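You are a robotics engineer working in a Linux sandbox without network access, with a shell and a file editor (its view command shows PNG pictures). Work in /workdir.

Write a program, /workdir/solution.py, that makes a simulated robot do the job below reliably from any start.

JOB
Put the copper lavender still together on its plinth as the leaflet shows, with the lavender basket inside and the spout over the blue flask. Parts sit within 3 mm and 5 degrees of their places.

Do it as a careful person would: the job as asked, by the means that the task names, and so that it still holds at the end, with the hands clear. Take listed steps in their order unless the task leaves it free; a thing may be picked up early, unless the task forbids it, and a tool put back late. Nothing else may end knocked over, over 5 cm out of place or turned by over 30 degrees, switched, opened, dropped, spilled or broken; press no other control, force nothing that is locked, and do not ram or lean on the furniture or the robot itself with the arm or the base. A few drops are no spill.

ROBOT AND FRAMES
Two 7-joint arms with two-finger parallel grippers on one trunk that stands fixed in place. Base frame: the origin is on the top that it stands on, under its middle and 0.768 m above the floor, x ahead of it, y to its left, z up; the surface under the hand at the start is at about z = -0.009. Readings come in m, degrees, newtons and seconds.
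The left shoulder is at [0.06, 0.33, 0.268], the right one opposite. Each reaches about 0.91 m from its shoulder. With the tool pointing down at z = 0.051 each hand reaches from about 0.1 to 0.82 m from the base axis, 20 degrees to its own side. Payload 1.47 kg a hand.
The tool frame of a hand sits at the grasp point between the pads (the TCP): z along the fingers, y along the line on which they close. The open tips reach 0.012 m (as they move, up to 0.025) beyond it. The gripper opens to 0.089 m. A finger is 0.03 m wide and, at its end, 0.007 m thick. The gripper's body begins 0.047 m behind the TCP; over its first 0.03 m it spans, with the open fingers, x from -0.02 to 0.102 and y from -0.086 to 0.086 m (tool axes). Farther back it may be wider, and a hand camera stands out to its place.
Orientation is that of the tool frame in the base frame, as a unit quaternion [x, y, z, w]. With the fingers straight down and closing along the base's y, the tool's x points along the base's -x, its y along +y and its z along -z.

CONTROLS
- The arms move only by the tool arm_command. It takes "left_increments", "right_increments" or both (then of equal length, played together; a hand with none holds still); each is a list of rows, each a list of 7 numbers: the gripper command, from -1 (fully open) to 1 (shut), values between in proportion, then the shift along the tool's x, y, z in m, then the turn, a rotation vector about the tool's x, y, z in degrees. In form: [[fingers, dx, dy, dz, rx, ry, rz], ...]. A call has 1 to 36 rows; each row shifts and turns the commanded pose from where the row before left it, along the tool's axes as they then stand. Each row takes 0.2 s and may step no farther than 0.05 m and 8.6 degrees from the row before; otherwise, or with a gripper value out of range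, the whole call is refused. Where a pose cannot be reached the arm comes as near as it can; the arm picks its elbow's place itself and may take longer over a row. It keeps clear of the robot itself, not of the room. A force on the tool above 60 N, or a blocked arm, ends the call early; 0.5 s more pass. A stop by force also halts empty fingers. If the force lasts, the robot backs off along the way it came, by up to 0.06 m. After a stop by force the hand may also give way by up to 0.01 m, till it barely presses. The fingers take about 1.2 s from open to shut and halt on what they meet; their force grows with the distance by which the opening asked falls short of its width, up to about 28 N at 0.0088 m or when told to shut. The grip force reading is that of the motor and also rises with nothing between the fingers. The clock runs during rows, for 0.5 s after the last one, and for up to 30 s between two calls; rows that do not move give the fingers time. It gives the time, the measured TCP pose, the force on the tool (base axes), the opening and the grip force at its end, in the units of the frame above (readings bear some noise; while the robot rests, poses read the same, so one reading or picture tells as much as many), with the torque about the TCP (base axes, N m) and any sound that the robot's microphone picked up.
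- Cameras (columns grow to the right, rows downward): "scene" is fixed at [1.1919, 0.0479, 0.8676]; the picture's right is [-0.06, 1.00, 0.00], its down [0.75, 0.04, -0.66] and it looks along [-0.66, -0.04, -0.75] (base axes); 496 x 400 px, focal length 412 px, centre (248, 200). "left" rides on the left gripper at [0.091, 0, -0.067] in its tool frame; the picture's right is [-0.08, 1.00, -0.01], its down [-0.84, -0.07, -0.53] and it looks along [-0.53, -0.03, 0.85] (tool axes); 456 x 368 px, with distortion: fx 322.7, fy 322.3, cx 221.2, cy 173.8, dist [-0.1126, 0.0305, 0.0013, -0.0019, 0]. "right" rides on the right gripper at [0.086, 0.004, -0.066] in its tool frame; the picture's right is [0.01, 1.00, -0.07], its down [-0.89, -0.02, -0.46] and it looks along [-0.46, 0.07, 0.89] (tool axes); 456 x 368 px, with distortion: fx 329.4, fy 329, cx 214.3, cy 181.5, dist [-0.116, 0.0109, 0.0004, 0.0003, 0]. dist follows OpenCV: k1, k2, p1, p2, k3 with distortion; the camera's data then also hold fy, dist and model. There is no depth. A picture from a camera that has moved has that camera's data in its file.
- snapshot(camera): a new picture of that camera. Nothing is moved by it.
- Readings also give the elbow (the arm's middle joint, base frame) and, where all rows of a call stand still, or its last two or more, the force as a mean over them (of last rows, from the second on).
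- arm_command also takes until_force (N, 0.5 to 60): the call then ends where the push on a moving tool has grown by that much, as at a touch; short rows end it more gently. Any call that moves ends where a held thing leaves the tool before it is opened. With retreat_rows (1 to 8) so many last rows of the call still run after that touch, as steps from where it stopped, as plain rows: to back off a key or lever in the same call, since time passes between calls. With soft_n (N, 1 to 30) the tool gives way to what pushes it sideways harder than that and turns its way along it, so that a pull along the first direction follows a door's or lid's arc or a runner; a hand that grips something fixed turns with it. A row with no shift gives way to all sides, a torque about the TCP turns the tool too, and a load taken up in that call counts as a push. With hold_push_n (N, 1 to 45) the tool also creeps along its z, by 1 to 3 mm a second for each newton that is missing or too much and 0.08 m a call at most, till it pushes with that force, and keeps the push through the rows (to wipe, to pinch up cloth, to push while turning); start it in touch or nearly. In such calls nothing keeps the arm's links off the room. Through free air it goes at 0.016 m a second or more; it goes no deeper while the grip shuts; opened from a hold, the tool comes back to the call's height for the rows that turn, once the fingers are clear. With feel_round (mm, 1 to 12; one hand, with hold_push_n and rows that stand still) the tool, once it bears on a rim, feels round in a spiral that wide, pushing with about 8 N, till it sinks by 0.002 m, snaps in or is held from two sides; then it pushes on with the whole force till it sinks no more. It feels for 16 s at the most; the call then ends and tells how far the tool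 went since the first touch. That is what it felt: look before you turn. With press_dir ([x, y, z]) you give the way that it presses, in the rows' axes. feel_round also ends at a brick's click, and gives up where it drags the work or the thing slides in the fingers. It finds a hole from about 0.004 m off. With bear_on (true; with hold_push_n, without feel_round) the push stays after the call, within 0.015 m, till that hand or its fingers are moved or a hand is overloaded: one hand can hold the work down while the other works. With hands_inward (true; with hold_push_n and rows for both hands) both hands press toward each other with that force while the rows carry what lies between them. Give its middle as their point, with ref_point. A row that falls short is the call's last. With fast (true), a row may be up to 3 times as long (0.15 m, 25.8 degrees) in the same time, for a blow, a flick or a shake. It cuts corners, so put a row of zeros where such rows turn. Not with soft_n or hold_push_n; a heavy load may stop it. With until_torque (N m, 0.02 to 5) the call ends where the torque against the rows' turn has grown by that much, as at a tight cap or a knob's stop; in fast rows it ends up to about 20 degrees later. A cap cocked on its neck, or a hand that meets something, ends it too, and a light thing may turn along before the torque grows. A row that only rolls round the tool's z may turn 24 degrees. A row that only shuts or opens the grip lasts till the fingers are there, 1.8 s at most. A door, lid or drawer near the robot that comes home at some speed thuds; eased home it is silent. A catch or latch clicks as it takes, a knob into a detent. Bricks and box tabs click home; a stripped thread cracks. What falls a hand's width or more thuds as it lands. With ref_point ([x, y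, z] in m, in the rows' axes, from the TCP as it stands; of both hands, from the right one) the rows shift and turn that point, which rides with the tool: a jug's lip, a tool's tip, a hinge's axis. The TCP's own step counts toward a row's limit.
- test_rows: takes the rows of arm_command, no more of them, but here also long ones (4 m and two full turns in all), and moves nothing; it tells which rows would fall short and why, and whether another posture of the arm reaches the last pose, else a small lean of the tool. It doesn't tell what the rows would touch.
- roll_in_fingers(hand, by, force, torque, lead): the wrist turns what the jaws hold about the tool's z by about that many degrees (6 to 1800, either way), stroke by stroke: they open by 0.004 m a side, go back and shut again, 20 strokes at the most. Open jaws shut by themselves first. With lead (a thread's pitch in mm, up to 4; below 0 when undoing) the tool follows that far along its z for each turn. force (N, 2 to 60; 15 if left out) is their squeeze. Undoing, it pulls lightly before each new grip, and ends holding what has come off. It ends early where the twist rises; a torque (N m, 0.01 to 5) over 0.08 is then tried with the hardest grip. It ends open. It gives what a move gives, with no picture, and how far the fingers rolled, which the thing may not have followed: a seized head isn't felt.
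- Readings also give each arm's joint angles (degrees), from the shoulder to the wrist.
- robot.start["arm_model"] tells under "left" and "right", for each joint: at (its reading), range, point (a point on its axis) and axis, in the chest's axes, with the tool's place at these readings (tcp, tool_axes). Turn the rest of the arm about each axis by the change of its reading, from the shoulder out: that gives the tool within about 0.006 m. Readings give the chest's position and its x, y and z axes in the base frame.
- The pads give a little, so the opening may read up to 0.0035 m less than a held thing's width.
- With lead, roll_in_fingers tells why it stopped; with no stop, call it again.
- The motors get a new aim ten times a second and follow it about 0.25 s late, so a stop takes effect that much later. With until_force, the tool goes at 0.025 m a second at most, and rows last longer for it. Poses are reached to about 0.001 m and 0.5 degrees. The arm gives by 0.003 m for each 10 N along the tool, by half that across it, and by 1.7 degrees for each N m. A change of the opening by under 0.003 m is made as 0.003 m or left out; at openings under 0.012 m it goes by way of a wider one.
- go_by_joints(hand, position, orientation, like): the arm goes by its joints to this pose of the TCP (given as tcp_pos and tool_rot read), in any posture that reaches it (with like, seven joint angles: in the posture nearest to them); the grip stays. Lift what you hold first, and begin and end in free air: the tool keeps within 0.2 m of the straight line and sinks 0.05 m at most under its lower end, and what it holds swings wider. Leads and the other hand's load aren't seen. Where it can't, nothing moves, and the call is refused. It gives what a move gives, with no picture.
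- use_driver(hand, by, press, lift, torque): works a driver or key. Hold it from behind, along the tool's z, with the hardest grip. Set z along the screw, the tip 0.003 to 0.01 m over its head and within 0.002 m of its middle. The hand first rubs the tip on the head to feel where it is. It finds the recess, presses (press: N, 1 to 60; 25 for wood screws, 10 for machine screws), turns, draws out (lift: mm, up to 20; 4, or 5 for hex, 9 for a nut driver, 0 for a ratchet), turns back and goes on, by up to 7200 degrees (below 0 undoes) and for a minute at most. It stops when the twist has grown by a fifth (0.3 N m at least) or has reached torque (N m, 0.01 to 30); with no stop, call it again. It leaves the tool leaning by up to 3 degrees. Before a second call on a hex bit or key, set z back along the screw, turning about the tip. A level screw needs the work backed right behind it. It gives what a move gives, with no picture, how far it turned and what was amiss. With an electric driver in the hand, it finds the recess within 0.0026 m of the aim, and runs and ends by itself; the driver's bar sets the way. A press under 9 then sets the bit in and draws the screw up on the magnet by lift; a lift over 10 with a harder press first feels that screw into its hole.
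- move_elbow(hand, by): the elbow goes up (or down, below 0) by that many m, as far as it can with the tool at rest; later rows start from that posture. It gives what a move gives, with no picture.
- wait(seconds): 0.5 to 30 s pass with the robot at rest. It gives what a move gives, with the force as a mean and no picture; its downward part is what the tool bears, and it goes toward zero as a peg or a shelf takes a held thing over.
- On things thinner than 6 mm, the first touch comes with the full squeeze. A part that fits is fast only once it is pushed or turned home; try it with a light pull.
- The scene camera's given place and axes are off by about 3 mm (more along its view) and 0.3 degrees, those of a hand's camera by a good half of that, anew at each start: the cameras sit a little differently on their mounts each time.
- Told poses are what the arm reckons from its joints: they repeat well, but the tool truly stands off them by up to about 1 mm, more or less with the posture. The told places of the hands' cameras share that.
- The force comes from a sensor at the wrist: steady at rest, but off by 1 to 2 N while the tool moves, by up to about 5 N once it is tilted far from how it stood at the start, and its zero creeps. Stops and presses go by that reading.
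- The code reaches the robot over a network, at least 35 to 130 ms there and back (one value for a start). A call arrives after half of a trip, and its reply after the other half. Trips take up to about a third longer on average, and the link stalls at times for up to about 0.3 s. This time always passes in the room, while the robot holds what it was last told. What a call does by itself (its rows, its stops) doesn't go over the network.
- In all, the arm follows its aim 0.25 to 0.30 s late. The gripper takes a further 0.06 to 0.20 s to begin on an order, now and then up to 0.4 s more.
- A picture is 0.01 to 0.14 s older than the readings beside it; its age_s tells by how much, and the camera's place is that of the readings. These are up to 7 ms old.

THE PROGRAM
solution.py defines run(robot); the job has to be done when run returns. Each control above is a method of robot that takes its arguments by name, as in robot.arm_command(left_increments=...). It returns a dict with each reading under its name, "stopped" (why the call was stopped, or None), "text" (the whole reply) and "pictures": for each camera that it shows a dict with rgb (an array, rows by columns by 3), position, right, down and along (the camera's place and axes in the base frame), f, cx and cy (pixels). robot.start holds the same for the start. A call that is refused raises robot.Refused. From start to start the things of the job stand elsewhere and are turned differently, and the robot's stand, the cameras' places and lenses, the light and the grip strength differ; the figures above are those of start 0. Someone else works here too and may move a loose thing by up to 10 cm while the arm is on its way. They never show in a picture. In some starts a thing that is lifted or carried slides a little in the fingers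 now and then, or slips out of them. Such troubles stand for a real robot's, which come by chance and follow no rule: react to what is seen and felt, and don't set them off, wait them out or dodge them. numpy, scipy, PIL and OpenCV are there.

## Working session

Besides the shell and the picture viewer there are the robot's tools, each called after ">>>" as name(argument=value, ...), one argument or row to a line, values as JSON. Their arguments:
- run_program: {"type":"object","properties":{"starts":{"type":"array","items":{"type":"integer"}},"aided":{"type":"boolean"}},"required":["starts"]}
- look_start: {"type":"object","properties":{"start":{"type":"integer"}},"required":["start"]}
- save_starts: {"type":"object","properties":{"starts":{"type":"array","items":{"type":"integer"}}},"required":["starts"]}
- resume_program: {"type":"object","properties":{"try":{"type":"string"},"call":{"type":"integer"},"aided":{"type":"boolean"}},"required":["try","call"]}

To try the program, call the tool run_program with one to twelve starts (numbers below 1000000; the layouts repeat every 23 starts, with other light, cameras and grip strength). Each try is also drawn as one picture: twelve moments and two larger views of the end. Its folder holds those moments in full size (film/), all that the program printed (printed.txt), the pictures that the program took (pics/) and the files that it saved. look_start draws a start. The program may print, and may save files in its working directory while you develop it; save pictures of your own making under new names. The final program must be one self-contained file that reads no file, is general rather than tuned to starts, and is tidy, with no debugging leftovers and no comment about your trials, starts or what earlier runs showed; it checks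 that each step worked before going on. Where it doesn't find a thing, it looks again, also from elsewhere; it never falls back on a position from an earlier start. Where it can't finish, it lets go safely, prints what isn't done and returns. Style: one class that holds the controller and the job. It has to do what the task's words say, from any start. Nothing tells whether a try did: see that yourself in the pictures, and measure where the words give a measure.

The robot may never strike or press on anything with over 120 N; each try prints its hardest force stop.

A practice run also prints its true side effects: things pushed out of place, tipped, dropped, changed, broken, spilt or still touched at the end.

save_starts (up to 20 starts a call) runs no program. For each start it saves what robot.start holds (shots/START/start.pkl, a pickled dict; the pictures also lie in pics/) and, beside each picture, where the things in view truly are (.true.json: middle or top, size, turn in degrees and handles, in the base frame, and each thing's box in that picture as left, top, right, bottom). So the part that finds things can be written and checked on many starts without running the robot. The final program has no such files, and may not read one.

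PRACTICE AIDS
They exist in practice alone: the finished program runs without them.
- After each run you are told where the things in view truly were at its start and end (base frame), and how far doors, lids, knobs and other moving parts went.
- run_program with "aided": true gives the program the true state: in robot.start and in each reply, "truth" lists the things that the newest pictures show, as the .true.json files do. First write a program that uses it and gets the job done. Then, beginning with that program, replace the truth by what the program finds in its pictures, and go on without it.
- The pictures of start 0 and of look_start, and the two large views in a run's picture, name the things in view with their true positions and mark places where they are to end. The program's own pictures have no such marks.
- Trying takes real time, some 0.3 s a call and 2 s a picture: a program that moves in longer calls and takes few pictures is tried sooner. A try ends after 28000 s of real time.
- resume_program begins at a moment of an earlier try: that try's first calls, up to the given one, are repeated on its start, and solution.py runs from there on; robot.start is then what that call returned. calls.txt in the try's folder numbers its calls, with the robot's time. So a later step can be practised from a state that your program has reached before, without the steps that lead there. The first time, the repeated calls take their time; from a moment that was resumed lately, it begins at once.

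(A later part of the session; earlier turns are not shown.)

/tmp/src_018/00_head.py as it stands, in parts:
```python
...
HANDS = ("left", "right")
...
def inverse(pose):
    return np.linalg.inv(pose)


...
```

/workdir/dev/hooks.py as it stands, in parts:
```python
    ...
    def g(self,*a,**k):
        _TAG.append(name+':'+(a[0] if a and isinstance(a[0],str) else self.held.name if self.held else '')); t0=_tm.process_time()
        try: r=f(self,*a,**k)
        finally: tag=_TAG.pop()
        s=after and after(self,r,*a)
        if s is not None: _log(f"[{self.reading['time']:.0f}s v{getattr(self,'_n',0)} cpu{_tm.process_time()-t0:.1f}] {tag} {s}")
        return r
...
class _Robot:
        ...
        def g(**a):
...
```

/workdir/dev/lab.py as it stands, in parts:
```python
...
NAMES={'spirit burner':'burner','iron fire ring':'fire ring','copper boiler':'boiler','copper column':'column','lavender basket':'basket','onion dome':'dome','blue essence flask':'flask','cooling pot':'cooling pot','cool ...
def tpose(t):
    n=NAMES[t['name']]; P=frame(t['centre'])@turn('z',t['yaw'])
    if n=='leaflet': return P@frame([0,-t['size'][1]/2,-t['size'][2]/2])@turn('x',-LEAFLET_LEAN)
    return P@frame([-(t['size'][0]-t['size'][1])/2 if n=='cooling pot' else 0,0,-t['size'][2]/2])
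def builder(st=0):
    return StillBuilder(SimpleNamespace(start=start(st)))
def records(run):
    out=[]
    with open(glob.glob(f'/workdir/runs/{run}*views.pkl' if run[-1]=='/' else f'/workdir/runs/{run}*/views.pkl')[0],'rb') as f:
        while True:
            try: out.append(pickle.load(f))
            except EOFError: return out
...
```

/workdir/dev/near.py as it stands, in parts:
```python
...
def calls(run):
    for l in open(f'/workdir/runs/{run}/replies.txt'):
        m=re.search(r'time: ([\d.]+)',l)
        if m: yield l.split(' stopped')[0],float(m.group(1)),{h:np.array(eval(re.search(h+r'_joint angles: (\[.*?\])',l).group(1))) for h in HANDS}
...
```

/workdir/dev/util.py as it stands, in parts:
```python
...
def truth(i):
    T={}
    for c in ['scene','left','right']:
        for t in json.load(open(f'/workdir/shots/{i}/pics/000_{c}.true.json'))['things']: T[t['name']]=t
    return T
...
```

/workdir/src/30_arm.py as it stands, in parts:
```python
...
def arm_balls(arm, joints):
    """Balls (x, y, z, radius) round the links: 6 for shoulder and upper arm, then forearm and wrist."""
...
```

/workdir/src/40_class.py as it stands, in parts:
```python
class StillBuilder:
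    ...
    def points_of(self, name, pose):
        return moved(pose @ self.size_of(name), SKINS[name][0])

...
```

View /workdir/runs/020_start106/film.png

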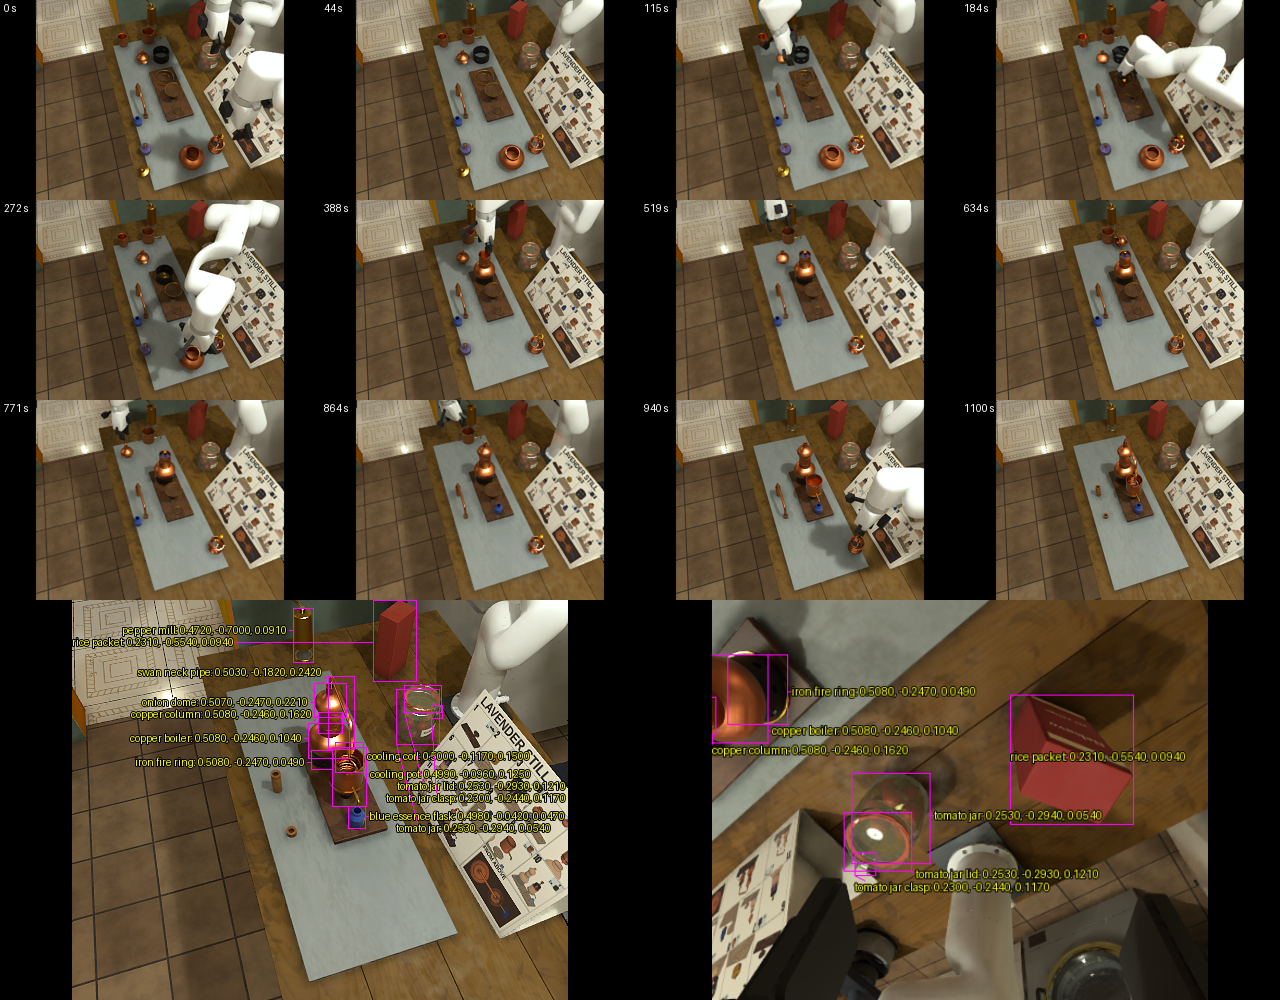

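```bash
cd /workdir/dev && cat t3.py; cat t7.py; cat ../src/30_arm.py
```

```text
from lab import *
from near import calls
import os
for run in sorted(glob.glob('/workdir/runs/01[34578]_start*')):
    run=os.path.basename(run)
    if not os.path.exists(f'/workdir/runs/{run}/replies.txt'): continue
    R=records(run+'/')
    if len(R)<15 or 'leaflet' not in R[2]['truth'] or run<'014_start55': continue
    b=builder(0); t0=R[2]['truth']['leaflet']; t1=R[-1]['truth']['leaflet']; L=tpose(t0)
    tree=cKDTree(b.points_of('leaflet',L))
    C=list(calls(run)); J=np.array([unflipped(c[2]['left']) for c in C]); raw=np.array([c[2]['left'] for c in C])
    B=arm_balls(b.arms['left'],raw); g=tree.query(B[...,:3])[0]-B[...,3]
    e=inverse(L)@R[14]['poses']['leaflet'] if 'leaflet' in R[14]['poses'] else np.eye(4)*9
    k=g[:,:2].min(1).argmin()
    print(run,int(run.split('start')[1])%23,'moved',(1000*(np.array(t1['centre'])-t0['centre'])).round()[:2],t1['yaw']-t0['yaw'],'gaps',(1000*g.min(0)[:6]).round(),round(1000*g[:,6:].min()),'t',C[k][1],raw[k,:3].round(),'err',(1000*e[:3,3]).round(),Rotation.from_matrix(e[:3,:3]).as_rotvec(degrees=True).round())
from lab import *
from near import calls
import os
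for run in sorted(glob.glob('/workdir/runs/01[34578]_start*')):
    run=os.path.basename(run)
    if not os.path.exists(f'/workdir/runs/{run}/replies.txt'): continue
    C=list(calls(run)); out=[]
    for h in HANDS:
        J=np.array([c[2][h] for c in C]); f=np.abs(J[:,2])>100
        out.append((h,int(J[:,0].min()),int(np.sum(f[1:]&~f[:-1])),int(np.sum((J[1:,0]<-50)&(J[:-1,0]>=-50)))))
    print(run,int(run.split('start')[1])%23,out)
# ---------------------------------------------------------------- arms

FULL_OPENING = 0.089
RELEASE = 0.010
HOVER = 0.015
APPROACH = 0.07
ARMS_APART = 0.022
NEIGHBOURHOOD = 0.2
ABOVE_ALL = 0.37
TWISTED = 40
FLIPPED = 100
MEETING = (0.45, 0, 0.38)
FINGERS_DOWN = frame(axes=np.diag([-1.0, 1.0, -1.0]))
JOINT_LOW = np.array([-150, -85, -120, 34, -150, -75, -163])
JOINT_HIGH = np.array([150, 100, 120, 166, 150, 150, 163])
MAST = [(0, 0, 0.05, 0.07)] + [(-0.16 * up, 0, 0.1 + up, 0.025) for up in np.arange(0, 0.8, 0.03)]


def hand_attitude(heading, lean):
    """Fingers down and the camera facing the heading; lean tips the fingers that way."""
    return turn("z", heading) @ turn("y", -lean) @ FINGERS_DOWN


def parking(hand):
    side = 1 if hand == "left" else -1
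    return frame((0.32, 0.52 * side, 0.42)) @ hand_attitude(180 + 35 * side, 0)


def other_hand(hand):
    return HANDS[hand == "left"]


def arm_from(model, chest, hand):
    points = moved(chest, model["point"])
    return SimpleNamespace(
        at=np.array(model["at"]), points=points, shoulder=points[0],
        axes=unit(np.array(model["axis"])) @ chest[:3, :3].T,
        tool=chest @ frame(model["tcp"], Rotation.from_matrix(model["tool_axes"]).as_matrix().T),
        mirror=np.array([-1, 1, -1, 1, -1, 1, -1]) if hand == "left" else np.ones(7))


def forward(arm, joints):
    """Tool poses, joint points and joint axes for rows of joint angles."""
    angles = np.radians(np.atleast_2d(joints) - arm.at)
    turned, shift = np.tile(np.eye(3), (len(angles), 1, 1)), np.zeros((len(angles), 3))
    points, axes = [], []
    for point, axis, angle in zip(arm.points, arm.axes, angles.T[..., None, None]):
        points.append(turned @ point + shift)
        axes.append(turned @ axis)
        cross = np.cross(np.eye(3), axis)
        turned = turned @ (np.eye(3) + np.sin(angle) * cross + (1 - np.cos(angle)) * (cross @ cross))
        shift = points[-1] - turned @ point
    motion = np.tile(np.eye(4), (len(angles), 1, 1))
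    motion[:, :3, :3], motion[:, :3, 3] = turned, shift
    return motion @ arm.tool, np.stack(points, 1), np.stack(axes, 1)


def solve(arm, tools, seed=None):
    """Joint angles with the elbow up for tool poses, and which poses are reached."""
    tools = np.asarray(tools)
    joints = np.tile([0.0, 10, 0, 110, 0, 60, 0], (len(tools), 1))
    if seed is None:
        wrist = tools[:, :3, 3] - 0.247 * tools[:, :3, 2] - arm.shoulder
        joints[:, 0] = np.degrees(np.arctan2(wrist[:, 1], wrist[:, 0]))
        heading = np.degrees(np.arctan2(-tools[:, 0, 1], tools[:, 1, 1]))
        joints[:, 6] = (joints[:, 0] - heading) % 360 - 180
        joints *= arm.mirror
    else:
        joints[:] = seed
    busy = np.arange(len(tools))
    for _ in range(18):
        reached, points, axes = forward(arm, joints[busy])
        twist = tools[busy, :3, :3] @ reached[:, :3, :3].transpose(0, 2, 1)
        miss = np.hstack([tools[busy, :3, 3] - reached[:, :3, 3],
                          0.3 * Rotation.from_matrix(twist).as_rotvec()])
        rates = np.concatenate([np.cross(axes, reached[:, None, :3, 3] - points), 0.3 * axes], 2)
        square = rates.transpose(0, 2, 1) @ rates + 2e-4 * np.eye(6)
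        step = np.degrees(rates @ np.linalg.solve(square, miss[..., None]))[..., 0]
        step *= 20 / np.abs(step).max(1, keepdims=True).clip(20)
        unsolved = np.linalg.norm(miss, axis=1) > 1e-4
        busy = busy[unsolved]
        joints[busy] = np.clip(joints[busy] + step[unsolved], JOINT_LOW, JOINT_HIGH)
        if not len(busy):
            break
    return joints, ~np.isin(np.arange(len(tools)), busy)


def unflipped(joints):
    """The same posture, told with the upper arm not twisted half round."""
    if abs(joints[2]) < FLIPPED:
        return joints
    return np.r_[joints[0] % 360 - 180, -joints[1], joints[2] % 360 - 180, joints[3:]]


def strain(joints):
    """A cost for postures that are twisted, folded up or stretched out."""
    _, lift, swivel, elbow, roll, _, spin = np.moveaxis(joints, -1, 0)
    return ((spin / 150) ** 4 + (roll / 90) ** 2 + (swivel / 70) ** 2
            + (np.maximum(55 - elbow, 0) / 15) ** 2 + (np.maximum(elbow - 152, 0) / 10) ** 2
            + (np.maximum(-50 - lift, 0) / 25) ** 2)


def arm_balls(arm, joints):
    """Balls (x, y, z, radius) round the links: 6 for shoulder and upper arm, then forearm and wrist."""
    tools, points, axes = forward(arm, joints)
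    shoulder, elbow, wrist = points[:, 0], points[:, 3], points[:, 4]
    forearm = axes[:, 4] * np.sum((elbow - wrist) * axes[:, 4], 1, keepdims=True)
    outward = -arm.mirror[0] * axes
    balls = [(shoulder - 0.07 * outward[:, 1] + share * (elbow - shoulder), 0.065) for share in (0, 0.25)]
    balls += [(shoulder + share * (elbow - shoulder), 0.075) for share in (0.25, 0.5, 0.75, 1)]
    balls += [(wrist + share * forearm, 0.058) for share in np.linspace(1, 0.125, 8)]
    balls += [(centre + 0.06 * outward[:, 3], 0.052) for centre in np.linspace(elbow, wrist + 0.68 * forearm, 3)]
    balls += [(wrist + share * forearm + 0.05 * outward[:, 5], 0.046) for share in (0, 0.13, 0.26)]
    balls += [(wrist, 0.075)]
    balls += [(tools[:, :3, 3] - back * tools[:, :3, 2], 0.06) for back in (0.26, 0.22, 0.18)]
    return np.stack([np.c_[centre, np.full(len(centre), radius)] for centre, radius in balls], 1)


def ball_gap(points, balls):
    """The distance from each point to the nearest of the balls."""
    squared = (np.sum(points ** 2, -1)[..., None] - 2 * points @ balls[:, :3].T
               + np.sum(balls[:, :3] ** 2, 1))
    return (np.sqrt(np.abs(squared)) - balls[:, 3]).min(-1)


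def backed(tool, distance):
    return tool @ frame((0, 0, -distance))


def lifted(pose, height):
    return frame(UP * height) @ pose


class Mishap(Exception):
    """A step did not work out; the text tells what was seen or felt."""
```

```bash
cd /workdir/dev && cat near.py | head -30; cat > t13.py <<'EOF'
from lab import *
from near import calls
import sys
for run in sys.argv[1:]:
    R=records(run+'/'); last=None; print('==',run)
    for k,r in enumerate(R):
        t=r['truth'].get('leaflet')
        if t and (last is None or t['centre']!=last['centre'] or t['yaw']!=last['yaw']):
            print(k,round(r['reading']['time']),r['tag'],t['centre'],t['yaw'],t['size'],t['tilt']); last=t
    b=builder(0); t0=[r['truth']['leaflet'] for r in R if 'leaflet' in r['truth']][0]; L=tpose(t0)
    tree=cKDTree(b.points_of('leaflet',L))
    e=inverse(L)@R[14]['poses']['leaflet']; print('est err',(1000*e[:3,3]).round(),Rotation.from_matrix(e[:3,:3]).as_rotvec(degrees=True).round())
    C=list(calls(run)); raw=np.array([c[2]['left'] for c in C])
    B=arm_balls(b.arms['left'],raw); g=tree.query(B[...,:3])[0]-B[...,3]
    prev=None
    for k,c in enumerate(C):
        if (g[k].min()<0.01 or raw[k,0]<-45) and (prev is None or np.abs(raw[k]-prev).max()>2):
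            print(c[0],c[1],raw[k].round(),(1000*g[k,:6]).round(),round(1000*g[k,6:].min()),c[3:] and str(c[3])[:60]); prev=raw[k]
    print('end',raw[-1],(1000*g[-1,:6]).round())
EOF
OMP_NUM_THREADS=1 python3 t13.py 020_start71 020_start106
```

```text
"""closest approach of the true arm posture (ends of calls) to the leaflet"""
from lab import *
import re
def calls(run):
    for l in open(f'/workdir/runs/{run}/replies.txt'):
        m=re.search(r'time: ([\d.]+)',l)
        if m: yield l.split(' stopped')[0],float(m.group(1)),{h:np.array(eval(re.search(h+r'_joint angles: (\[.*?\])',l).group(1))) for h in HANDS}
if __name__=='__main__':
  for run in sys.argv[2:]:
    b,R=at(run,14); L=tpose(R[14]['truth']['leaflet']); tree=cKDTree(b.points_of('leaflet',L)); last={h:0 for h in HANDS}
    print(run,'leaflet err',err(b,'leaflet',b.poses['leaflet'],R[14]['truth']).round() if 'leaflet' in b.poses else None)
    for head,t,J in calls(run):
        for h in HANDS:
            if np.abs(J[h]-last[h]).max()<2: continue
            last[h]=J[h]; B=arm_balls(b.arms[h],J[h])[0]; g=tree.query(B[:,:3])[0]-B[:,3]
            if g[2:].min()<float(sys.argv[1]): print('  ',t,head[:70],h,J[h].round(),g.argmin(),round(g.min()*1000))
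== 020_start71
0 5 survey: [0.344, 0.472, 0.125] 51.0 [0.42, 0.193, 0.265] 0
106 727 see_held:pipe [0.35, 0.515, 0.125] 44.0 [0.42, 0.193, 0.265] 0
est err [ -0. -10.   6.] [ 0. -0. -1.]
69 arm_command [15] ['pick:burner', 'lower:left', 'send:left'] ['left_increments', 'until_force'] 155.3 [ 15.  49.  25.  82. -24.  54.  11.] [ 86.  71.   8.  39.  98. 166.] 170 ()
182 arm_command [14] ['inspect:basket', 'send:left'] ['left_increments'] 327.6 [ 16.  46. -22.  64.  28.  68. 112.] [ 86.  65.   6.  35.  95. 160.] 177 ()
185 arm_command [13] ['pick:basket', 'send:left'] ['left_increments'] 333.3 [ 20.  52. -12.  55.   3.  66.  38.] [ 90.  68.   3.  31.  90. 158.] 169 ()
189 arm_command [14] ['pick:basket', 'lower:left', 'send:left'] ['left_increments', 'until_force'] 338.1 [ 19.  59. -11.  54.   4.  60.  38.] [ 89.  63.  -4.  20.  80. 147.] 156 ()
191 arm_command [4] ['pick:basket', 'send:left'] ['left_increments'] 341.1 [ 18.  57. -11.  52.   4.  63.  37.] [ 89.  63.  -3.  22.  82. 149.] 158 ()
338 arm_command [16] ['inspect:coil', 'send:left'] ['left_increments'] 612.5 [ 5. 42. -6. 69. 16. 71. 76.] [ 78.  58.   8.  38.  96. 158.] 168 ()
397 arm_command [16] ['put:pipe', 'side_views:pipe', 'send:left'] ['left_increments'] 718.2 [-70. -61.  -7. 111.  28. 137.  87.] [ -5.  65.  85. 149. 218. 289.] 332 ()
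398 move_elbow [] ['put:pipe', 'side_views:pipe', 'right_arm:left'] ['hand', 'by'] 719.7 [-112.  -57.   -2.  106.   24.  153.   47.] [-18.  18.  55. 106. 169. 237.] 285 ()
401 arm_command [16] ['put:pipe', 'side_views:pipe', 'send:left'] ['left_increments'] 724.6 [-85. -34.  31. 110.  17. 100. -21.] [-18.  41.  67. 124. 189. 258.] 292 ()
402 move_elbow [] ['put:pipe', 'side_views:pipe', 'right_arm:left'] ['hand', 'by'] 725.9 [-55. -28.  12. 111.   6.  97.  -8.] [ 12.  67.  77. 138. 206. 276.] 291 ()
end [-54.8 -27.9  12.5 110.6   5.9  96.7  -8.1] [ 12.  67.  77. 138. 206. 276.]
== 020_start106
0 5 survey: [0.226, 0.068, 0.134] 96.0 [0.42, 0.193, 0.265] 5
15 118 survey: [0.226, 0.069, 0.134] 96.0 [0.42, 0.193, 0.265] 4
22 189 inspect:burner [0.216, 0.067, 0.127] 96.0 [0.42, 0.193, 0.265] 0
29 236 see_held:fire ring [0.218, 0.068, 0.128] 96.0 [0.42, 0.193, 0.265] 1
48 354 side_views:column [0.216, 0.068, 0.127] 96.0 [0.42, 0.193, 0.265] 0
49 364 see_held:column [0.226, 0.069, 0.134] 96.0 [0.42, 0.193, 0.265] 4
51 381 inspect:column [0.226, 0.069, 0.133] 96.0 [0.42, 0.193, 0.265] 4
57 415 side_views:column [0.217, 0.068, 0.127] 96.0 [0.42, 0.193, 0.265] 0
58 423 see_held:column [0.225, 0.069, 0.133] 96.0 [0.42, 0.193, 0.265] 4
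79 578 check_still: [0.217, 0.068, 0.127] 96.0 [0.42, 0.193, 0.265] 0
143 1036 see_held:pipe [0.226, 0.069, 0.133] 96.0 [0.42, 0.193, 0.265] 4
144 1045 side_views:pipe [0.216, 0.068, 0.127] 96.0 [0.42, 0.193, 0.265] 0
145 1054 see_held:pipe [0.225, 0.069, 0.133] 96.0 [0.42, 0.193, 0.265] 4
est err [2. 7. 6.] [ 4. -0.  1.]
2 go_by_joints [] ['survey:', 'swing_over:left'] ['hand', 'position', 'orientation', 'like'] 4.8 [-36. -27.  -0. 111.  -0.  96.  -1.] [-19.  39.  65. 123. 190. 259.] 305 ()
32 arm_command [18] ['survey:', 'send:left'] ['left_increments'] 87.4 [ 52.  37. -15.  77.  27.  61. 108.] [ 76.  58.   6.  39.  89. 145.] 189 ()
35 arm_command [28] ['survey:', 'send:left'] ['left_increments'] 95.3 [ 53.  40.  11.  68. -25.  77. -72.] [ 78.  61.   5.  33.  77. 127.] 158 ()
40 go_by_joints [] ['survey:'] ['hand', 'position', 'orientation', 'like'] 104.5 [-36. -27.  -0. 111.  -0.  96.  -1.] [-19.  39.  65. 123. 190. 260.] 305 ()
58 arm_command [13] ['pick:burner', 'send:left'] ['left_increments'] 150.0 [ -7.  34.  20.  72.  -3.  73. -13.] [ 13.   4.  20.  59. 120. 188.] 226 ()
59 arm_command [2] ['pick:burner', 'send:left'] ['left_increments'] 151.2 [ -4.  44.  20.  65.  -4.  71. -16.] [ 17.  -6.   9.  44. 105. 173.] 212 ()
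60 arm_command [2] ['pick:burner', 'send:left'] ['left_increments'] 153.1 [ -5.  48.  22.  71.  -7.  61. -15.] [ 15. -12.   7.  41. 101. 170.] 209 ()
64 arm_command [14] ['pick:burner', 'lower:left', 'send:left'] ['left_increments', 'until_force'] 158.2 [ -3.  54.  20.  72.  -8.  54. -14.] [ 17. -18.   1.  32.  93. 162.] 202 ()
66 arm_command [4] ['pick:burner', 'send:left'] ['left_increments'] 161.4 [ -4.  51.  20.  72.  -8.  57. -14.] [ 17. -15.   3.  35.  96. 165.] 205 ()
69 arm_command [2] ['put:burner', 'send:left'] ['left_increments'] 165.1 [ -4.  46.  21.  72.  -6.  62. -14.] [ 16.  -8.   9.  43. 103. 172.] 211 ()
70 arm_command [2] ['put:burner', 'send:left'] ['left_increments'] 166.4 [ -5.  41.  21.  71.  -5.  68. -13.] [ 16.  -2.  13.  49. 109. 177.] 216 ()
71 arm_command [28] ['put:burner', 'send:left'] ['left_increments'] 173.0 [ 32.  43.  28.  77. -24.  44.   8.] [ 58.  33.  -2.  27.  80. 137.] 170 ()
72 arm_command [2] ['put:burner', 'send:left'] ['left_increments'] 174.3 [ 34.  48.  26.  78. -26.  39.   9.] [ 59.  29.  -9.  16.  66. 122.] 158 ()
73 move_elbow [] ['put:burner', 'right_arm:left'] ['hand', 'by'] 175.4 [ 38.  46.  19.  78. -18.  38.   5.] [ 64.  36.  -7.  18.  67. 121.] 157 ()
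74 arm_command [1] ['put:burner', 'send:left'] ['left_increments'] 176.5 [ 39.  49.  18.  78. -19.  35.   5.] [ 65.  34. -10.  12.  58. 111.] 143 ()
77 arm_command [2] ['put:burner', 'send:left'] ['left_increments'] 179.5 [ 39.  50.  18.  79. -20.  33.   6.] [ 65.  33. -11.  10.  56. 108.] 137 ()
82 arm_command [5] ['put:burner', 'send:left'] ['left_increments'] 186.8 [ 37.  43.  19.  85. -19.  34.   5.] [ 63.  38.  -3.  25.  75. 131.] 149 ()
86 arm_command [16] ['inspect:burner', 'send:left'] ['left_increments'] 194.7 [30. 35.  9. 88. 33. 46. 97.] [ 56.  36.   6.  40.  97. 160.] 196 ()
89 arm_command [19] ['inspect:fire ring', 'send:left'] ['left_increments'] 202.3 [ 51.  44.  13.  80. -23.  20.  17.] [ 76.  55.  -1.  24.  66. 113.] 93 ()
93 move_elbow [] ['inspect:fire ring', 'right_arm:left'] ['hand', 'by'] 211.4 [-23. -28.  -9. 111.  -4.  96.   4.] [ -6.  50.  69. 130. 197. 267.] 311 ()
178 arm_command [19] ['put:column', 'side_views:column', 'send:left'] ['left_increments'] 351.0 [-18.  -6.  44. 107.  34.  61. 114.] [ -0.  39.  53. 106. 171. 239.] 271 ()
184 go_by_joints [] ['put:column', 'side_views:column'] ['hand', 'position', 'orientation', 'like'] 363.0 [-36. -27.  -0. 111.   0.  96.  -1.] [-19.  39.  65. 123. 190. 260.] 305 ()
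217 arm_command [18] ['put:column', 'side_views:column', 'send:left'] ['left_increments'] 410.6 [-39. -17.  57. 109.  44.  68. 102.] [-22.  30.  54. 108. 173. 242.] 276 ()
224 go_by_joints [] ['put:column', 'side_views:column'] ['hand', 'position', 'orientation', 'like'] 422.2 [-36. -27.  -0. 110.  -0.  96.  -1.] [-19.  39.  65. 123. 190. 259.] 305 ()
251 arm_command [14] ['pick:basket', 'lower:left', 'send:left'] ['left_increments', 'until_force'] 469.4 [  1.  38.  19.  96.   1.  32. -39.] [ 23.   5.  12.  48. 108. 176.] 213 ()
253 arm_command [4] ['pick:basket', 'send:left'] ['left_increments'] 472.6 [  1.  35.  20.  95.   2.  35. -38.] [ 23.   9.  15.  52. 113. 181.] 217 ()
256 arm_command [22] ['put:basket', 'send:left'] ['left_increments'] 479.9 [ 36.  43.  26.  55. -12.  66. -16.] [ 62.  39.  -2.  27.  77. 133.] 165 ()
259 arm_command [2] ['put:basket', 'send:left'] ['left_increments'] 482.7 [ 36.  42.  26.  57. -11.  65. -16.] [ 62.  38.  -1.  28.  78. 135.] 167 ()
260 arm_command [16] ['put:basket', 'lower:left', 'send:left'] ['left_increments', 'until_force'] 486.6 [ 34.  42.  26.  65. -12.  57. -16.] [ 60.  37.  -1.  28.  80. 137.] 169 ()
264 arm_command [5] ['put:basket', 'send:left'] ['left_increments'] 493.6 [ 32.  38.  27.  67. -10.  60. -17.] [ 58.  39.   4.  37.  92. 151.] 181 ()
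265 arm_command [2] ['inspect:basket', 'send:left'] ['left_increments'] 495.4 [ 37.  34.  23.  69. -12.  61.  -2.] [ 63.  48.   9.  43.  98. 157.] 185 ()
268 arm_command [16] ['inspect:basket', 'send:left'] ['left_increments'] 500.7 [  44.   45.   31.   51.  -38.   82. -111.] [ 69.  48.  -2.  24.  68. 118.] 143 ()
271 arm_command [27] ['inspect:dome', 'send:left'] ['left_increments'] 509.7 [-19. -28. -12. 110.  -6.  97.   5.] [ -1.  54.  71. 132. 199. 270.] 313 ()
496 arm_command [19] ['put:coil', 'send:left'] ['left_increments'] 953.6 [36. 35. 16. 58. -9. 88. 52.] [ 62.  45.   8.  42.  97. 157.] 189 ()
500 arm_command [22] ['put:coil', 'lower:left', 'send:left'] ['left_increments', 'until_force'] 961.8 [35. 34. 16. 72. -8. 76. 53.] [ 60.  44.   9.  44. 100. 161.] 193 ()
504 arm_command [5] ['put:coil', 'send:left'] ['left_increments'] 968.7 [35. 34. 16. 64. -8. 84. 52.] [ 61.  44.   8.  42.  98. 158.] 191 ()
508 arm_command [15] ['inspect:coil', 'send:left'] ['left_increments'] 978.6 [ 42.  42.  24.  56. -31.  94. -58.] [ 68.  47.   0.  28.  76. 129.] 159 ()
511 arm_command [20] ['inspect:coil', 'send:left'] ['left_increments'] 985.6 [38. 43.  8. 50.  1. 90. 64.] [ 64.  37.  -4.  24.  75. 132.] 173 ()
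514 arm_command [5] ['inspect:pipe', 'send:left'] ['left_increments'] 990.9 [ 43.  42.   1.  73. -21.  50.  55.] [ 69.  44.  -2.  26.  75. 130.] 173 ()
522 go_by_joints [] ['inspect:pipe'] ['hand', 'position', 'orientation', 'like'] 1010.4 [-36. -27.  -0. 111.   0.  96.  -1.] [-19.  38.  65. 123. 190. 259.] 305 ()
end [-35.3 -27.   -0.5 110.8  -0.4  96.1  -0.7] [-19.  39.  65. 123. 190. 260.]
```

```bash
cd /workdir/dev; cat > t14.py <<'EOF'
from lab import *
for s in range(23):
    T={NAMES[k]:t for k,t in truth(s).items() if k in NAMES}
    b=builder(s); L=tpose(T['leaflet']); P=b.points_of('leaflet',L); tree=cKDTree(P)
    out=[]
    for h in HANDS:
        az=np.arange(-90,151,10.); J=np.tile([0.,-27,0,110,0,96,0],(len(az),1)); J[:,0]=az*b.arms[h].mirror[0]
        B=arm_balls(b.arms[h],J)[:,0]; g=(tree.query(B[:,:3])[0]-B[:,3])*1000
        if g.min()<40: out.append(h+' '+' '.join(f'{v:3.0f}' if v<40 else '  .' for v in g))
    print(f'{s:2d}',*out)
print('        '+' '.join(f'{v:3.0f}' for v in az))
EOF
OMP_NUM_THREADS=1 python3 t14.py; grep -n "leaflet\|LEAFLET" ../src/*.py; grep -n "parking" ../src/*.py
```

```text
 0
 1 left   .   .   .   .   .   .   .   .   .   .   .   .   .   .   .   .   .   .   .   .  39   .   .   .   .
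 2 left   .   .   .   .   .   .   .   .   .   .   .   .   .  30  18   6  -5 -14 -21 -23 -19 -12  -2  10  21
 3
 4 left   .   .   .   .   .   .   .   .   .   .   .   .   .   .   .  39  30  23  19  19  23  30  39   .   .
 5
 6
 7
 8 left   .   .   .   .   .   .   .   .   .   .   .   .   .   .   .   .  37  33  32  34  40   .   .   .   .
 9
10
11 left   .   .   .   .   .   .   .   .   .   .   .  34  24  14   7   1  -4  -6  -6  -4  -1   5  13  22  32
12 left   .   .   .   .   .   .   .   .   .   .   .  32  21  11   3  -4  -9 -12 -14 -13 -10  -5   1   9  19
13
14 left   .   .   .   .   .   .   .  36  25  13   1 -10 -21 -29 -33 -31 -24 -14  -2  10  21  33   .   .   .
15
16 left   .   .   .   .   .   .   .   .   .   .   .   .   .   .   .   .   .   .   .  38  30  26  24  27  32
17 left   .   .   .   .   .   .   .   .   .   .  38  26  15   5  -2  -6  -5  -1   7  18  29   .   .   .   .
18 left   .   .   .   .   .   .   .   .   .  31  19   8  -3 -11 -16 -16 -11  -3   8  19  31   .   .   .   .
19
20 left   .   .   .   .   .   .   .   .   .   .   .   .  34  26  19  15  12  11  12  15  21  28  36   .   .
21 left   .   .   .   .   .   .   .   .   .   .   .   .   .   .   .  36  24  13   2  -6 -10 -10  -6   2  12
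22 left   .   .   .   .   .   .   .   .   .   .   .  35  25  16   9   3  -0  -2  -1   2   6  13  21  31   .
        -90 -80 -70 -60 -50 -40 -30 -20 -10   0  10  20  30  40  50  60  70  80  90 100 110 120 130 140 150
../src/10_shapes.py:58:LEAFLET_LEAN = 31.0
../src/10_shapes.py:79:    "leaflet": [box("paper", (-210, 0, 0), (210, 2, 299))],
../src/10_shapes.py:216:    if name == "leaflet":
../src/10_shapes.py:227:    yaws = [turn("z", yaw) for yaw in range(0, 360, 10 if name in ("pipe", "leaflet") else 20)]
../src/10_shapes.py:230:    if name == "leaflet":
../src/10_shapes.py:231:        return [yaw @ turn("x", -LEAFLET_LEAN) for yaw in yaws]
../src/10_shapes.py:353:# In the leaflet's order.
../src/10_shapes.py:380:SEARCH_ORDER = ("leaflet", "flask", "basket", "burner", "fire ring", "boiler", "cooling pot", "dome",
../src/41_seeing.py:20:        wide, high = (1, 1) if name == "leaflet" else self.scale
../src/42_finding.py:67:        if name == "leaflet":
../src/43_track.py:39:        self.take_stock(views, ["leaflet"])
../src/43_track.py:51:        self.calibrate(views, [name for name in self.poses if name != "leaflet"], (1.5, 1, 0.7, 0.6))
../src/43_track.py:215:        for name in set(self.poses) - {"leaflet"} if pushed else ():
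../src/45_job.py:251:        """Puts the parts on in the leaflet's order until all are seen to be in place."""
../src/30_arm.py:24:def parking(hand):
../src/40_class.py:103:                self.swing_over(hand, tool if attempt == 1 else parking(hand))
../src/40_class.py:165:        if not self.arrived(hand, parking(hand)):
../src/40_class.py:166:            self.travel(hand, parking(hand))
../src/40_class.py:168:                self.go_by_joints(hand, parking(hand))
../src/40_class.py:213:        tool = parking(other) if alone else self.tool(other)
../src/40_class.py:334:                + 1.5 * (not self.arrived(other_hand(hand), parking(other_hand(hand)))))
../src/43_track.py:15:                self.go_by_joints(hand, parking(hand))
../src/43_track.py:34:            self.swing_over(hand, parking(hand))
```

```bash
cd /workdir/dev && cat > t15.py <<'EOF'
from lab import *
from near import calls
import os,sys
for run in sorted(g for p in sys.argv[1:] for g in glob.glob(f'/workdir/runs/{p}_start*')):
    run=os.path.basename(run)
    R=records(run+'/'); T=[r['truth']['leaflet'] for r in R if 'leaflet' in r['truth']]
    if not T or len(R)<15: continue
    d=np.array([np.r_[np.array(t['centre'])-T[0]['centre'],t['tilt']/1000] for t in T])*1000
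    L=tpose(T[0]); e=inverse(L)@R[14]['poses']['leaflet'] if 'leaflet' in R[14]['poses'] else np.eye(4)*9
    raw=np.array([c[2]['left'] for c in calls(run)])
    print(run,int(run.split('start')[1])%23,'ptp',np.ptp(d,axis=0).round(),'j1min',raw[:,0].min().round(),'err',(1000*e[:3,3]).round(),Rotation.from_matrix(e[:3,:3]).as_rotvec(degrees=True).round())
EOF
OMP_NUM_THREADS=1 python3 t15.py 017 018 020; python3 dig.py 020_start106 40 | tail -16;  python3 dig.py 020_start80 40; python3 dig.py 020_start86 40;  python3 dig.py 020_start58 40
```

```text
017_start22 22 ptp [0. 0. 0. 0.] j1min -36.0 err [-0. -6.  6.] [-0.  0.  0.]
017_start26 3 ptp [0. 0. 0. 0.] j1min -42.0 err [ 5. -9.  8.] [-0. -0.  0.]
017_start30 7 ptp [0. 0. 0. 0.] j1min -52.0 err [ 1. -5.  7.] [ 1. -0. -0.]
017_start33 10 ptp [0. 0. 0. 0.] j1min -170.0 err [ 1. -6.  7.] [0. 0. 0.]
017_start34 11 ptp [0. 0. 0. 0.] j1min -42.0 err [-1. -6. 10.] [ 2. -0. -0.]
017_start35 12 ptp [0. 0. 0. 0.] j1min -36.0 err [-0.  1.  3.] [-0.  1.  4.]
017_start38 15 ptp [0. 0. 0. 0.] j1min -36.0 err [-0. -8.  7.] [ 0. -0.  0.]
017_start42 19 ptp [0. 0. 0. 0.] j1min -47.0 err [-2. -4.  5.] [ 1.  0. -0.]
017_start43 20 ptp [0. 0. 0. 0.] j1min -36.0 err [-1. -7.  8.] [ 0.  0. -0.]
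017_start9 9 ptp [0. 0. 0. 0.] j1min -174.0 err [ 1. -5.  6.] [0. 0. 0.]
018_start46 0 ptp [0. 0. 0. 0.] j1min -40.0 err [  4. -13.   6.] [-0. -0. -0.]
018_start47 1 ptp [0. 0. 0. 0.] j1min -174.0 err [-0. -5.  6.] [ 0. -0.  0.]
018_start48 2 ptp [0. 0. 0. 0.] j1min -47.0 err [-1. -5.  6.] [0. 0. 0.]
018_start50 4 ptp [0. 0. 0. 0.] j1min -172.0 err [ 0. -8.  6.] [-0.  0. -0.]
018_start51 5 ptp [0. 0. 0. 0.] j1min -51.0 err [ 0. -9.  7.] [-0.  0. -0.]
018_start52 6 ptp [0. 0. 0. 0.] j1min -52.0 err [ 1. -3.  5.] [ 0.  1. -0.]
018_start59 13 ptp [0. 0. 0. 0.] j1min -69.0 err [-2. -9.  8.] [-0.  0. -0.]
018_start62 16 ptp [0. 0. 0. 0.] j1min -66.0 err [  6. -14.   6.] [-1. -0.  0.]
018_start63 17 ptp [0. 0. 0. 0.] j1min -36.0 err [ 1. -8.  8.] [ 0. -0. -0.]
018_start64 18 ptp [0. 0. 0. 0.] j1min -35.0 err [-3. -7.  7.] [ 0. -0. -0.]
018_start67 21 ptp [81. 54.  0.  0.] j1min -174.0 err [  4. -10.   4.] [-0.  0. -1.]
018_start83 14 ptp [1. 3. 0. 0.] j1min -36.0 err [ 2. -7.  8.] [-0. -0.  1.]
020_start106 14 ptp [10.  2.  7.  5.] j1min -39.0 err [2. 7. 6.] [ 4. -0.  1.]
020_start41 18 ptp [0. 0. 0. 0.] j1min -36.0 err [-1. -6.  7.] [0. 0. 0.]
020_start44 21 ptp [0. 0. 0. 0.] j1min -59.0 err [ 0. -5.  5.] [0. 1. 0.]
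020_start45 22 ptp [0. 0. 0. 0.] j1min -36.0 err [ 0. -4.  5.] [ 1.  0. -0.]
020_start55 9 ptp [0. 0. 0. 0.] j1min -56.0 err [-3. -7.  7.] [ 1. -0. -0.]
020_start58 12 ptp [0. 0. 0. 0.] j1min -36.0 err [4. 1. 7.] [ 2. -0.  0.]
020_start70 1 ptp [0. 0. 0. 0.] j1min -36.0 err [-2.  2.  6.] [ 0. -0.  2.]
020_start71 2 ptp [ 6. 43.  0.  0.] j1min -112.0 err [ -0. -10.   6.] [ 0. -0. -1.]
020_start73 4 ptp [0. 0. 0. 0.] j1min -49.0 err [-1. -7.  5.] [-0.  0. -0.]
020_start80 11 ptp [0. 0. 0. 0.] j1min -36.0 err [-0. -5.  7.] [ 0.  0. -0.]
020_start86 17 ptp [0. 0. 0. 0.] j1min -36.0 err [  3. -12.   7.] [-0. -0. -0.]
020_start90 21 ptp [0. 0. 0. 0.] j1min -59.0 err [-0. -5.  6.] [ 1.  0. -0.]
[431s v58] lower:right 11.2
 MISHAP ['pick:dome'] the fingers did not close on the dome as they should
 MISHAP ['put:dome', 'send:right'] the dome slipped out of the fingers
[592s v82] check_still: ['burner', 'fire ring', 'boiler', 'column', 'basket'] [57.] q 0.57/1
[634s v91] seek:dome err [-0.1 -0.2 -0.8] tilt 117.0/119 at [484 -489 50] tilt 117.0 q 0.68/128
[687s v96] choose_grasp:dome goals 24 cost 18.6 right lean 60 w 70.3 grip [28.1 0. 23.7]
[687s v96] choose_grasp:dome goals 84 cost inf
[687s v96] choose_grasp:dome goals 84 cost 20.2 right lean 80 w 70.3 grip [-29.9 0. 14.3]
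[745s v100] see_held:dome err [-0.6 -2.9 -1.9] tilt 12.4/13 grip [-29.9 -0.4 14.7] [-15.1 -81.2 -0.4] w 70.7 q [57. 52.]
[751s v100] lower:right 15.4
[794s v106] lower:right 8.4
[841s v114] lower:right 8.4
[896s v123] lower:right 8.2
[1060s v145] lower:right 8.4
[1092s v151] check_still: ['burner', 'fire ring', 'boiler', 'column', 'basket', 'dome', 'flask', 'cooling pot', 'coil', 'pipe'] [61. 55. 61. 42.] q 0.61/4
[1100s v151] work: placed 10
== 020_start80
[157s v21] lower:right 8.4
[258s v37] lower:right 8.4
[303s v45] lower:right 8.6
[378s v55] inspect:basket err [0.1 0.6 0.4] tilt 0.0/0 off [-0.3 0.3 0.] tilt 0.0 yaw 5.4 misfit 0.13 q 0.38/1
[422s v61] lower:right 8.9
[442s v65] choose_grasp:flask goals 24 cost inf
[442s v65] choose_grasp:flask goals 96 cost inf
[442s v65] choose_grasp:flask goals 96 cost 11.4 right lean 80 w 36.4 grip [-24.9 0. 19.6]
[489s v69] lower:right 17.1
 MISHAP ['put:cooling pot', 'send:right'] the cooling pot slipped out of the fingers
[601s v86] check_still: ['burner', 'fire ring', 'boiler', 'column', 'basket', 'dome', 'flask'] [65. 48.] q 0.65/2
[615s v88] seek:cooling pot err [0. 0.8 0.4] tilt 0.3/0 dyaw -0.4 at [404 -443 9] tilt 0.3 q 0.68/21
 MISHAP ['put:coil', 'send:left'] the coil slipped out of the fingers
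[752s v107] check_still: ['burner', 'fire ring', 'boiler', 'column', 'basket', 'dome', 'flask', 'cooling pot'] [59. 63. 42.] q 0.63/3
[768s v109] seek:coil err [-0.2 0.7 0.6] tilt 0.1/0 dyaw 1.9 at [593 106 9] tilt 0.1 q 0.55/18
[818s v116] see_held:coil err [-0.3 -0.2 -0.3] tilt 0.2/0 dyaw 3.3 grip [-0.4 -0.2 121.2] [-135. 0.4 -0.3] w 20.4 q [34. 24. 22. 18. 25. 25. 16. 11. 32.]
[846s v119] inspect:coil err [-0.3 0.3 0.5] tilt 0.0/0 dyaw 3.3 off [0.4 -0.1 -0.2] tilt 0.0 yaw -0.1 misfit 0.15 q 0.36/2
[915s v128] lower:right 8.3
[945s v134] check_still: ['burner', 'fire ring', 'boiler', 'column', 'basket', 'dome', 'flask', 'cooling pot', 'coil', 'pipe'] [63. 53. 64. 40.] q 0.64/4
[954s v134] work: placed 10
== 020_start86
[47s v8] right_arm:right still 0.09 [2.3 -31.3 -25. 110.3 -12.8 98.2 13.9]
[160s v21] lower:right 8.4
[209s v29] lower:right 8.1
[273s v37] lower:left 8.8
[328s v45] lower:right 8.3
 MISHAP ['put:dome', 'send:right'] the dome slipped out of the fingers
[455s v65] check_still: ['burner', 'fire ring', 'boiler', 'column', 'basket'] [60.] q 0.60/1
[466s v67] seek:dome err [0.1 -0.9 -0.9] tilt 0.4/0 at [667 -346 1] tilt 0.4 q 0.63/19
[505s v73] lower:right 8.1
[708s v103] inspect:coil err [0.3 -0.2 0.2] tilt 0.0/0 dyaw 0.4 off [0. -0.2 -0.3] tilt 0.0 yaw -0.0 misfit 0.10 q 0.41/2
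[744s v110] see_held:pipe err [-0.2 0.4 -3.7] tilt 0.0/1 dyaw -0.4 grip [0. -0. 98.7] [-180. 0. -0.] w 9.7 q []
[752s v110] right_arm:left still 0.08 [41.7 -27.7 27.6 99.9 -7.6 86.9 -132.4]
[769s v112] lower:right 8.5
[799s v118] check_still: ['burner', 'fire ring', 'boiler', 'column', 'basket', 'dome', 'flask', 'cooling pot', 'coil', 'pipe'] [64. 55. 67. 45.] q 0.67/4
[809s v118] work: placed 10
== 020_start58
[156s v21] lower:left 8.3
 MISHAP ['pick:fire ring'] the fingers did not close on the fire ring as they should
[338s v48] see_held:column err [0.2 -0.8 -3.2] tilt 1.7/0 grip [-0.9 0.4 55.3] [-179.9 1.9 -0.2] w 55.5 q [56. 44. 40. 34. 24. 51. 49. 13. 6.]
[343s v49] see_held:column err [-1.7 -0.7 -3.4] tilt 0.1/2 grip [-1. 0.3 55.6] [-179.9 1.9 -0.1] w 55.5 q [47. 38. 20. 30. 32. 34. 14. 6.]
[464s v65] lower:right 8.7
[514s v73] lower:right 8.1
[568s v82] lower:right 8.2
[641s v92] lower:right 8.3
[655s v95] inspect:coil err [-0.8 -0. -0.3] tilt 0.0/0 dyaw -0.6 off [-0.6 0. -0.4] tilt 0.1 yaw 0.1 misfit 0.20 q 0.39/2
[675s v97] right_arm:right still 0.09 [1.6 -31.1 -24.7 110.5 -12.4 97.9 13.2]
[759s v110] check_still: ['burner', 'fire ring', 'boiler', 'column', 'basket', 'dome', 'flask', 'cooling pot', 'coil', 'pipe'] [52. 58. 66. 38.] q 0.66/4
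[767s v110] right_arm:left still 0.09 [2.4 -31.2 -25.3 110.3 -12.7 98.1 13.5]
[768s v110] work: placed 10
```

```bash
cd /workdir/dev && grep -n -B6 -A14 "did not close" ../runs/020_start71/log.txt | cut -c1-210; echo; grep -n -B4 -A8 "did not close" ../runs/020_start106/log.txt | cut -c1-210; echo;  grep -n -B4 -A6 "did not close" ../runs/020_start58/log.txt | cut -c1-210
```

```text
34-[390s v60 cpu0.2] see_held:dome err [0.6 0.  0.1] tilt 0.3/0 grip [ 0.7 -0.4 84.7] [60.   0.6 -0.3] w 22.1 q [67. 75. 72.]
35-[396s v61 cpu0.2] see_held:dome err [ 0.3 -0.6  0.4] tilt 0.6/0 grip [ 1.4 -0.1 84.6] [60.   1.2  0. ] w 22.1 q [67. 64.]
36-[402s v61 cpu0.0] lower:left 8.2
37-[411s v63 cpu0.9] inspect:dome err [ 0.5 -0.3  0.2] tilt 0.0/0 off [ 0.1 -0.4  0.7] tilt 0.1 yaw 152.3 misfit 0.21 q 0.59/1
38-[420s v65 cpu1.1] inspect:flask err [-0.   0.1  0.3] tilt 0.0/0 at [409 -76   4] tilt 0.0 q 0.72/1
39-[420s v65 cpu2.9] choose_grasp:flask goals 24 cost 1.6 right lean 5 w 37.8 grip [ 1.7 -0.  35.4]
40:   MISHAP ['', 'work:', 'pick:flask'] the fingers did not close on the flask as they should
41-[456s v69 cpu3.2] inspect:flask err [0.2 0.2 0.3] tilt 0.0/0 at [460 -26   4] tilt 0.0 q 0.67/20
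42-[456s v69 cpu9.8] choose_grasp:flask goals 24 cost inf
43-[456s v69 cpu11.7] choose_grasp:flask goals 96 cost inf
44-   MISHAP ['', 'work:'] no way was found to take hold of the flask
45-[492s v71 cpu1.0] inspect:flask err [ 0.  -0.1  0.4] tilt 0.0/0 at [460 -27   4] tilt 0.0 q 0.68/1
46-[492s v71 cpu2.8] choose_grasp:flask goals 24 cost 5.9 right lean 5 w 37.8 grip [ 1.7  0.  35.4]
47-[506s v74 cpu0.4] see_held:flask err [-0.4 -0.2 -0.1] tilt 1.0/0 grip [ 1.2  0.4 35.4] [90.   4.   0.3] w 38.3 q [44. 31. 31.  3. 20. 30.  4.  4. 13. 31.]
48-[513s v75 cpu0.2] see_held:flask err [-0.9 -0.3  0.2] tilt 0.9/1 grip [ 1.3  0.2 35.4] [90.   4.7 -0.2] w 38.3 q [67. 65.]
49-[518s v75 cpu0.0] lower:right 7.9
50-[528s v77 cpu1.0] inspect:flask err [-0.4  0.2  0.2] tilt 0.0/0 off [ 0.5 -0.6  0.2] tilt 0.1 yaw -12.2 misfit 0.28 q 0.74/1
51-[542s v80 cpu2.1] inspect:cooling pot err [ 1.  -0.8  0.3] tilt 0.0/0 dyaw 0.1 at [ 105 -193    4] tilt 0.0 q 0.63/1
52-[542s v80 cpu1.5] choose_grasp:cooling pot goals 1 cost 3.3 right lean 40 w 73.1 grip [33.6  0.  43.6]
53-[557s v83 cpu0.7] see_held:cooling pot err [ 1.1 -1.3 -0.2] tilt 1.1/0 dyaw -0.7 grip [34.   0.2 43.2] [105.2  40.5  -1.4] w 73.3 q [60. 39. 27. 16. 24. 39. 16. 14.  9. 39.]
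54-[569s v84 cpu0.5] see_held:cooling pot err [1.5 0.3 0.3] tilt 0.9/1 dyaw -0.6 grip [34.1 -0.2 43.1] [105.5  41.4  -2. ] w 73.3 q [50. 18. 21. 48. 49. 39.  8.  6. 50.]

43-[491s v66 cpu0.0] lower:left 7.4
44-[502s v68 cpu1.0] inspect:basket err [-0.7  0.1  0.2] tilt 0.0/0 off [0.7 0.8 0. ] tilt 0.1 yaw 143.1 misfit 0.36 q 0.47/1
45-[520s v70 cpu1.3] inspect:dome err [-0.   0.6 -0.4] tilt 0.0/0 at [ 584 -406    5] tilt 0.0 q 0.67/1
46-[520s v70 cpu1.0] choose_grasp:dome goals 24 cost 0.0 right lean 0 w 21.0 grip [-0.  -0.  85.8]
47:   MISHAP ['', 'work:', 'pick:dome'] the fingers did not close on the dome as they should
48-[546s v74 cpu3.8] inspect:dome err [-0.2  0.8 -0.4] tilt 0.0/0 at [ 522 -427    5] tilt 0.0 q 0.68/20
49-[546s v74 cpu0.9] choose_grasp:dome goals 24 cost 0.0 right lean 0 w 21.0 grip [-0.   0.  85.8]
50-[564s v77 cpu0.2] see_held:dome err [-0.1 -0.4 -0.4] tilt 0.4/0 grip [ 1.2 -0.6 85.8] [-30.    0.6   0.1] w 21.2 q [67. 70. 66.]
51-   MISHAP ['', 'work:', 'put:dome', 'send:right'] the dome slipped out of the fingers
52-[592s v82 cpu1.0] inspect:basket err [ 0.1  0.5 -0.4] tilt 0.0/0 off [ 1.   0.  -0.6] tilt 0.1 yaw -142.8 misfit 0.39 q 0.49/2
53-[592s v82 cpu3.1] check_still: ['burner', 'fire ring', 'boiler', 'column', 'basket'] [57.] q 0.57/1
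54-[634s v91 cpu61.4] seek:dome err [-0.1 -0.2 -0.8] tilt 117.0/119 at [ 484 -489   50] tilt 117.0 q 0.68/128
55-[671s v93 cpu3.8] inspect:dome err [-0.1 -0.2 -1. ] tilt 117.5/119 at [ 484 -489   50] tilt 117.5 q 0.54/19

6-[156s v21 cpu0.0] lower:left 8.3
7-[167s v23 cpu1.1] inspect:burner err [-0.2  0.4  1.1] tilt 0.0/0 off [-0.5 -0.1  0.7] tilt 0.1 yaw -57.8 misfit 0.23 q 0.64/1
8-[179s v25 cpu1.1] inspect:fire ring err [0.1 0.3 0. ] tilt 0.0/0 at [ 418 -262    6] tilt 0.0 q 0.70/1
9-[179s v25 cpu2.9] choose_grasp:fire ring goals 24 cost 0.6 right lean 0 w 5.9 grip [ 0.  43.1 49.1]
10:   MISHAP ['', 'work:', 'pick:fire ring'] the fingers did not close on the fire ring as they should
11-[214s v29 cpu3.6] inspect:fire ring err [0.2 0.3 0.3] tilt 0.0/0 at [ 502 -311    6] tilt 0.0 q 0.77/21
12-[214s v29 cpu2.3] choose_grasp:fire ring goals 24 cost 0.6 right lean 0 w 5.9 grip [ 0.  43.1 49.1]
13-[232s v32 cpu0.2] see_held:fire ring err [ 0.2  0.9 -0. ] tilt 0.1/0 grip [-0.8 43.3 49.1] [-45.    0.1  -0. ] w 6.0 q [60. 74. 74.]
14-[237s v33 cpu0.2] see_held:fire ring err [ 0.5  0.3 -0. ] tilt 0.3/0 grip [-0.  43.5 49.1] [-45.    0.2  -0.2] w 6.0 q [72. 72.]
15-[244s v33 cpu0.0] lower:right 7.9
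16-[254s v35 cpu1.0] inspect:fire ring err [-0.6  0.9 -0.3] tilt 0.0/0 off [ 1.   0.2 -0.2] tilt 0.1 yaw -28.1 misfit 0.35 q 0.62/1
```

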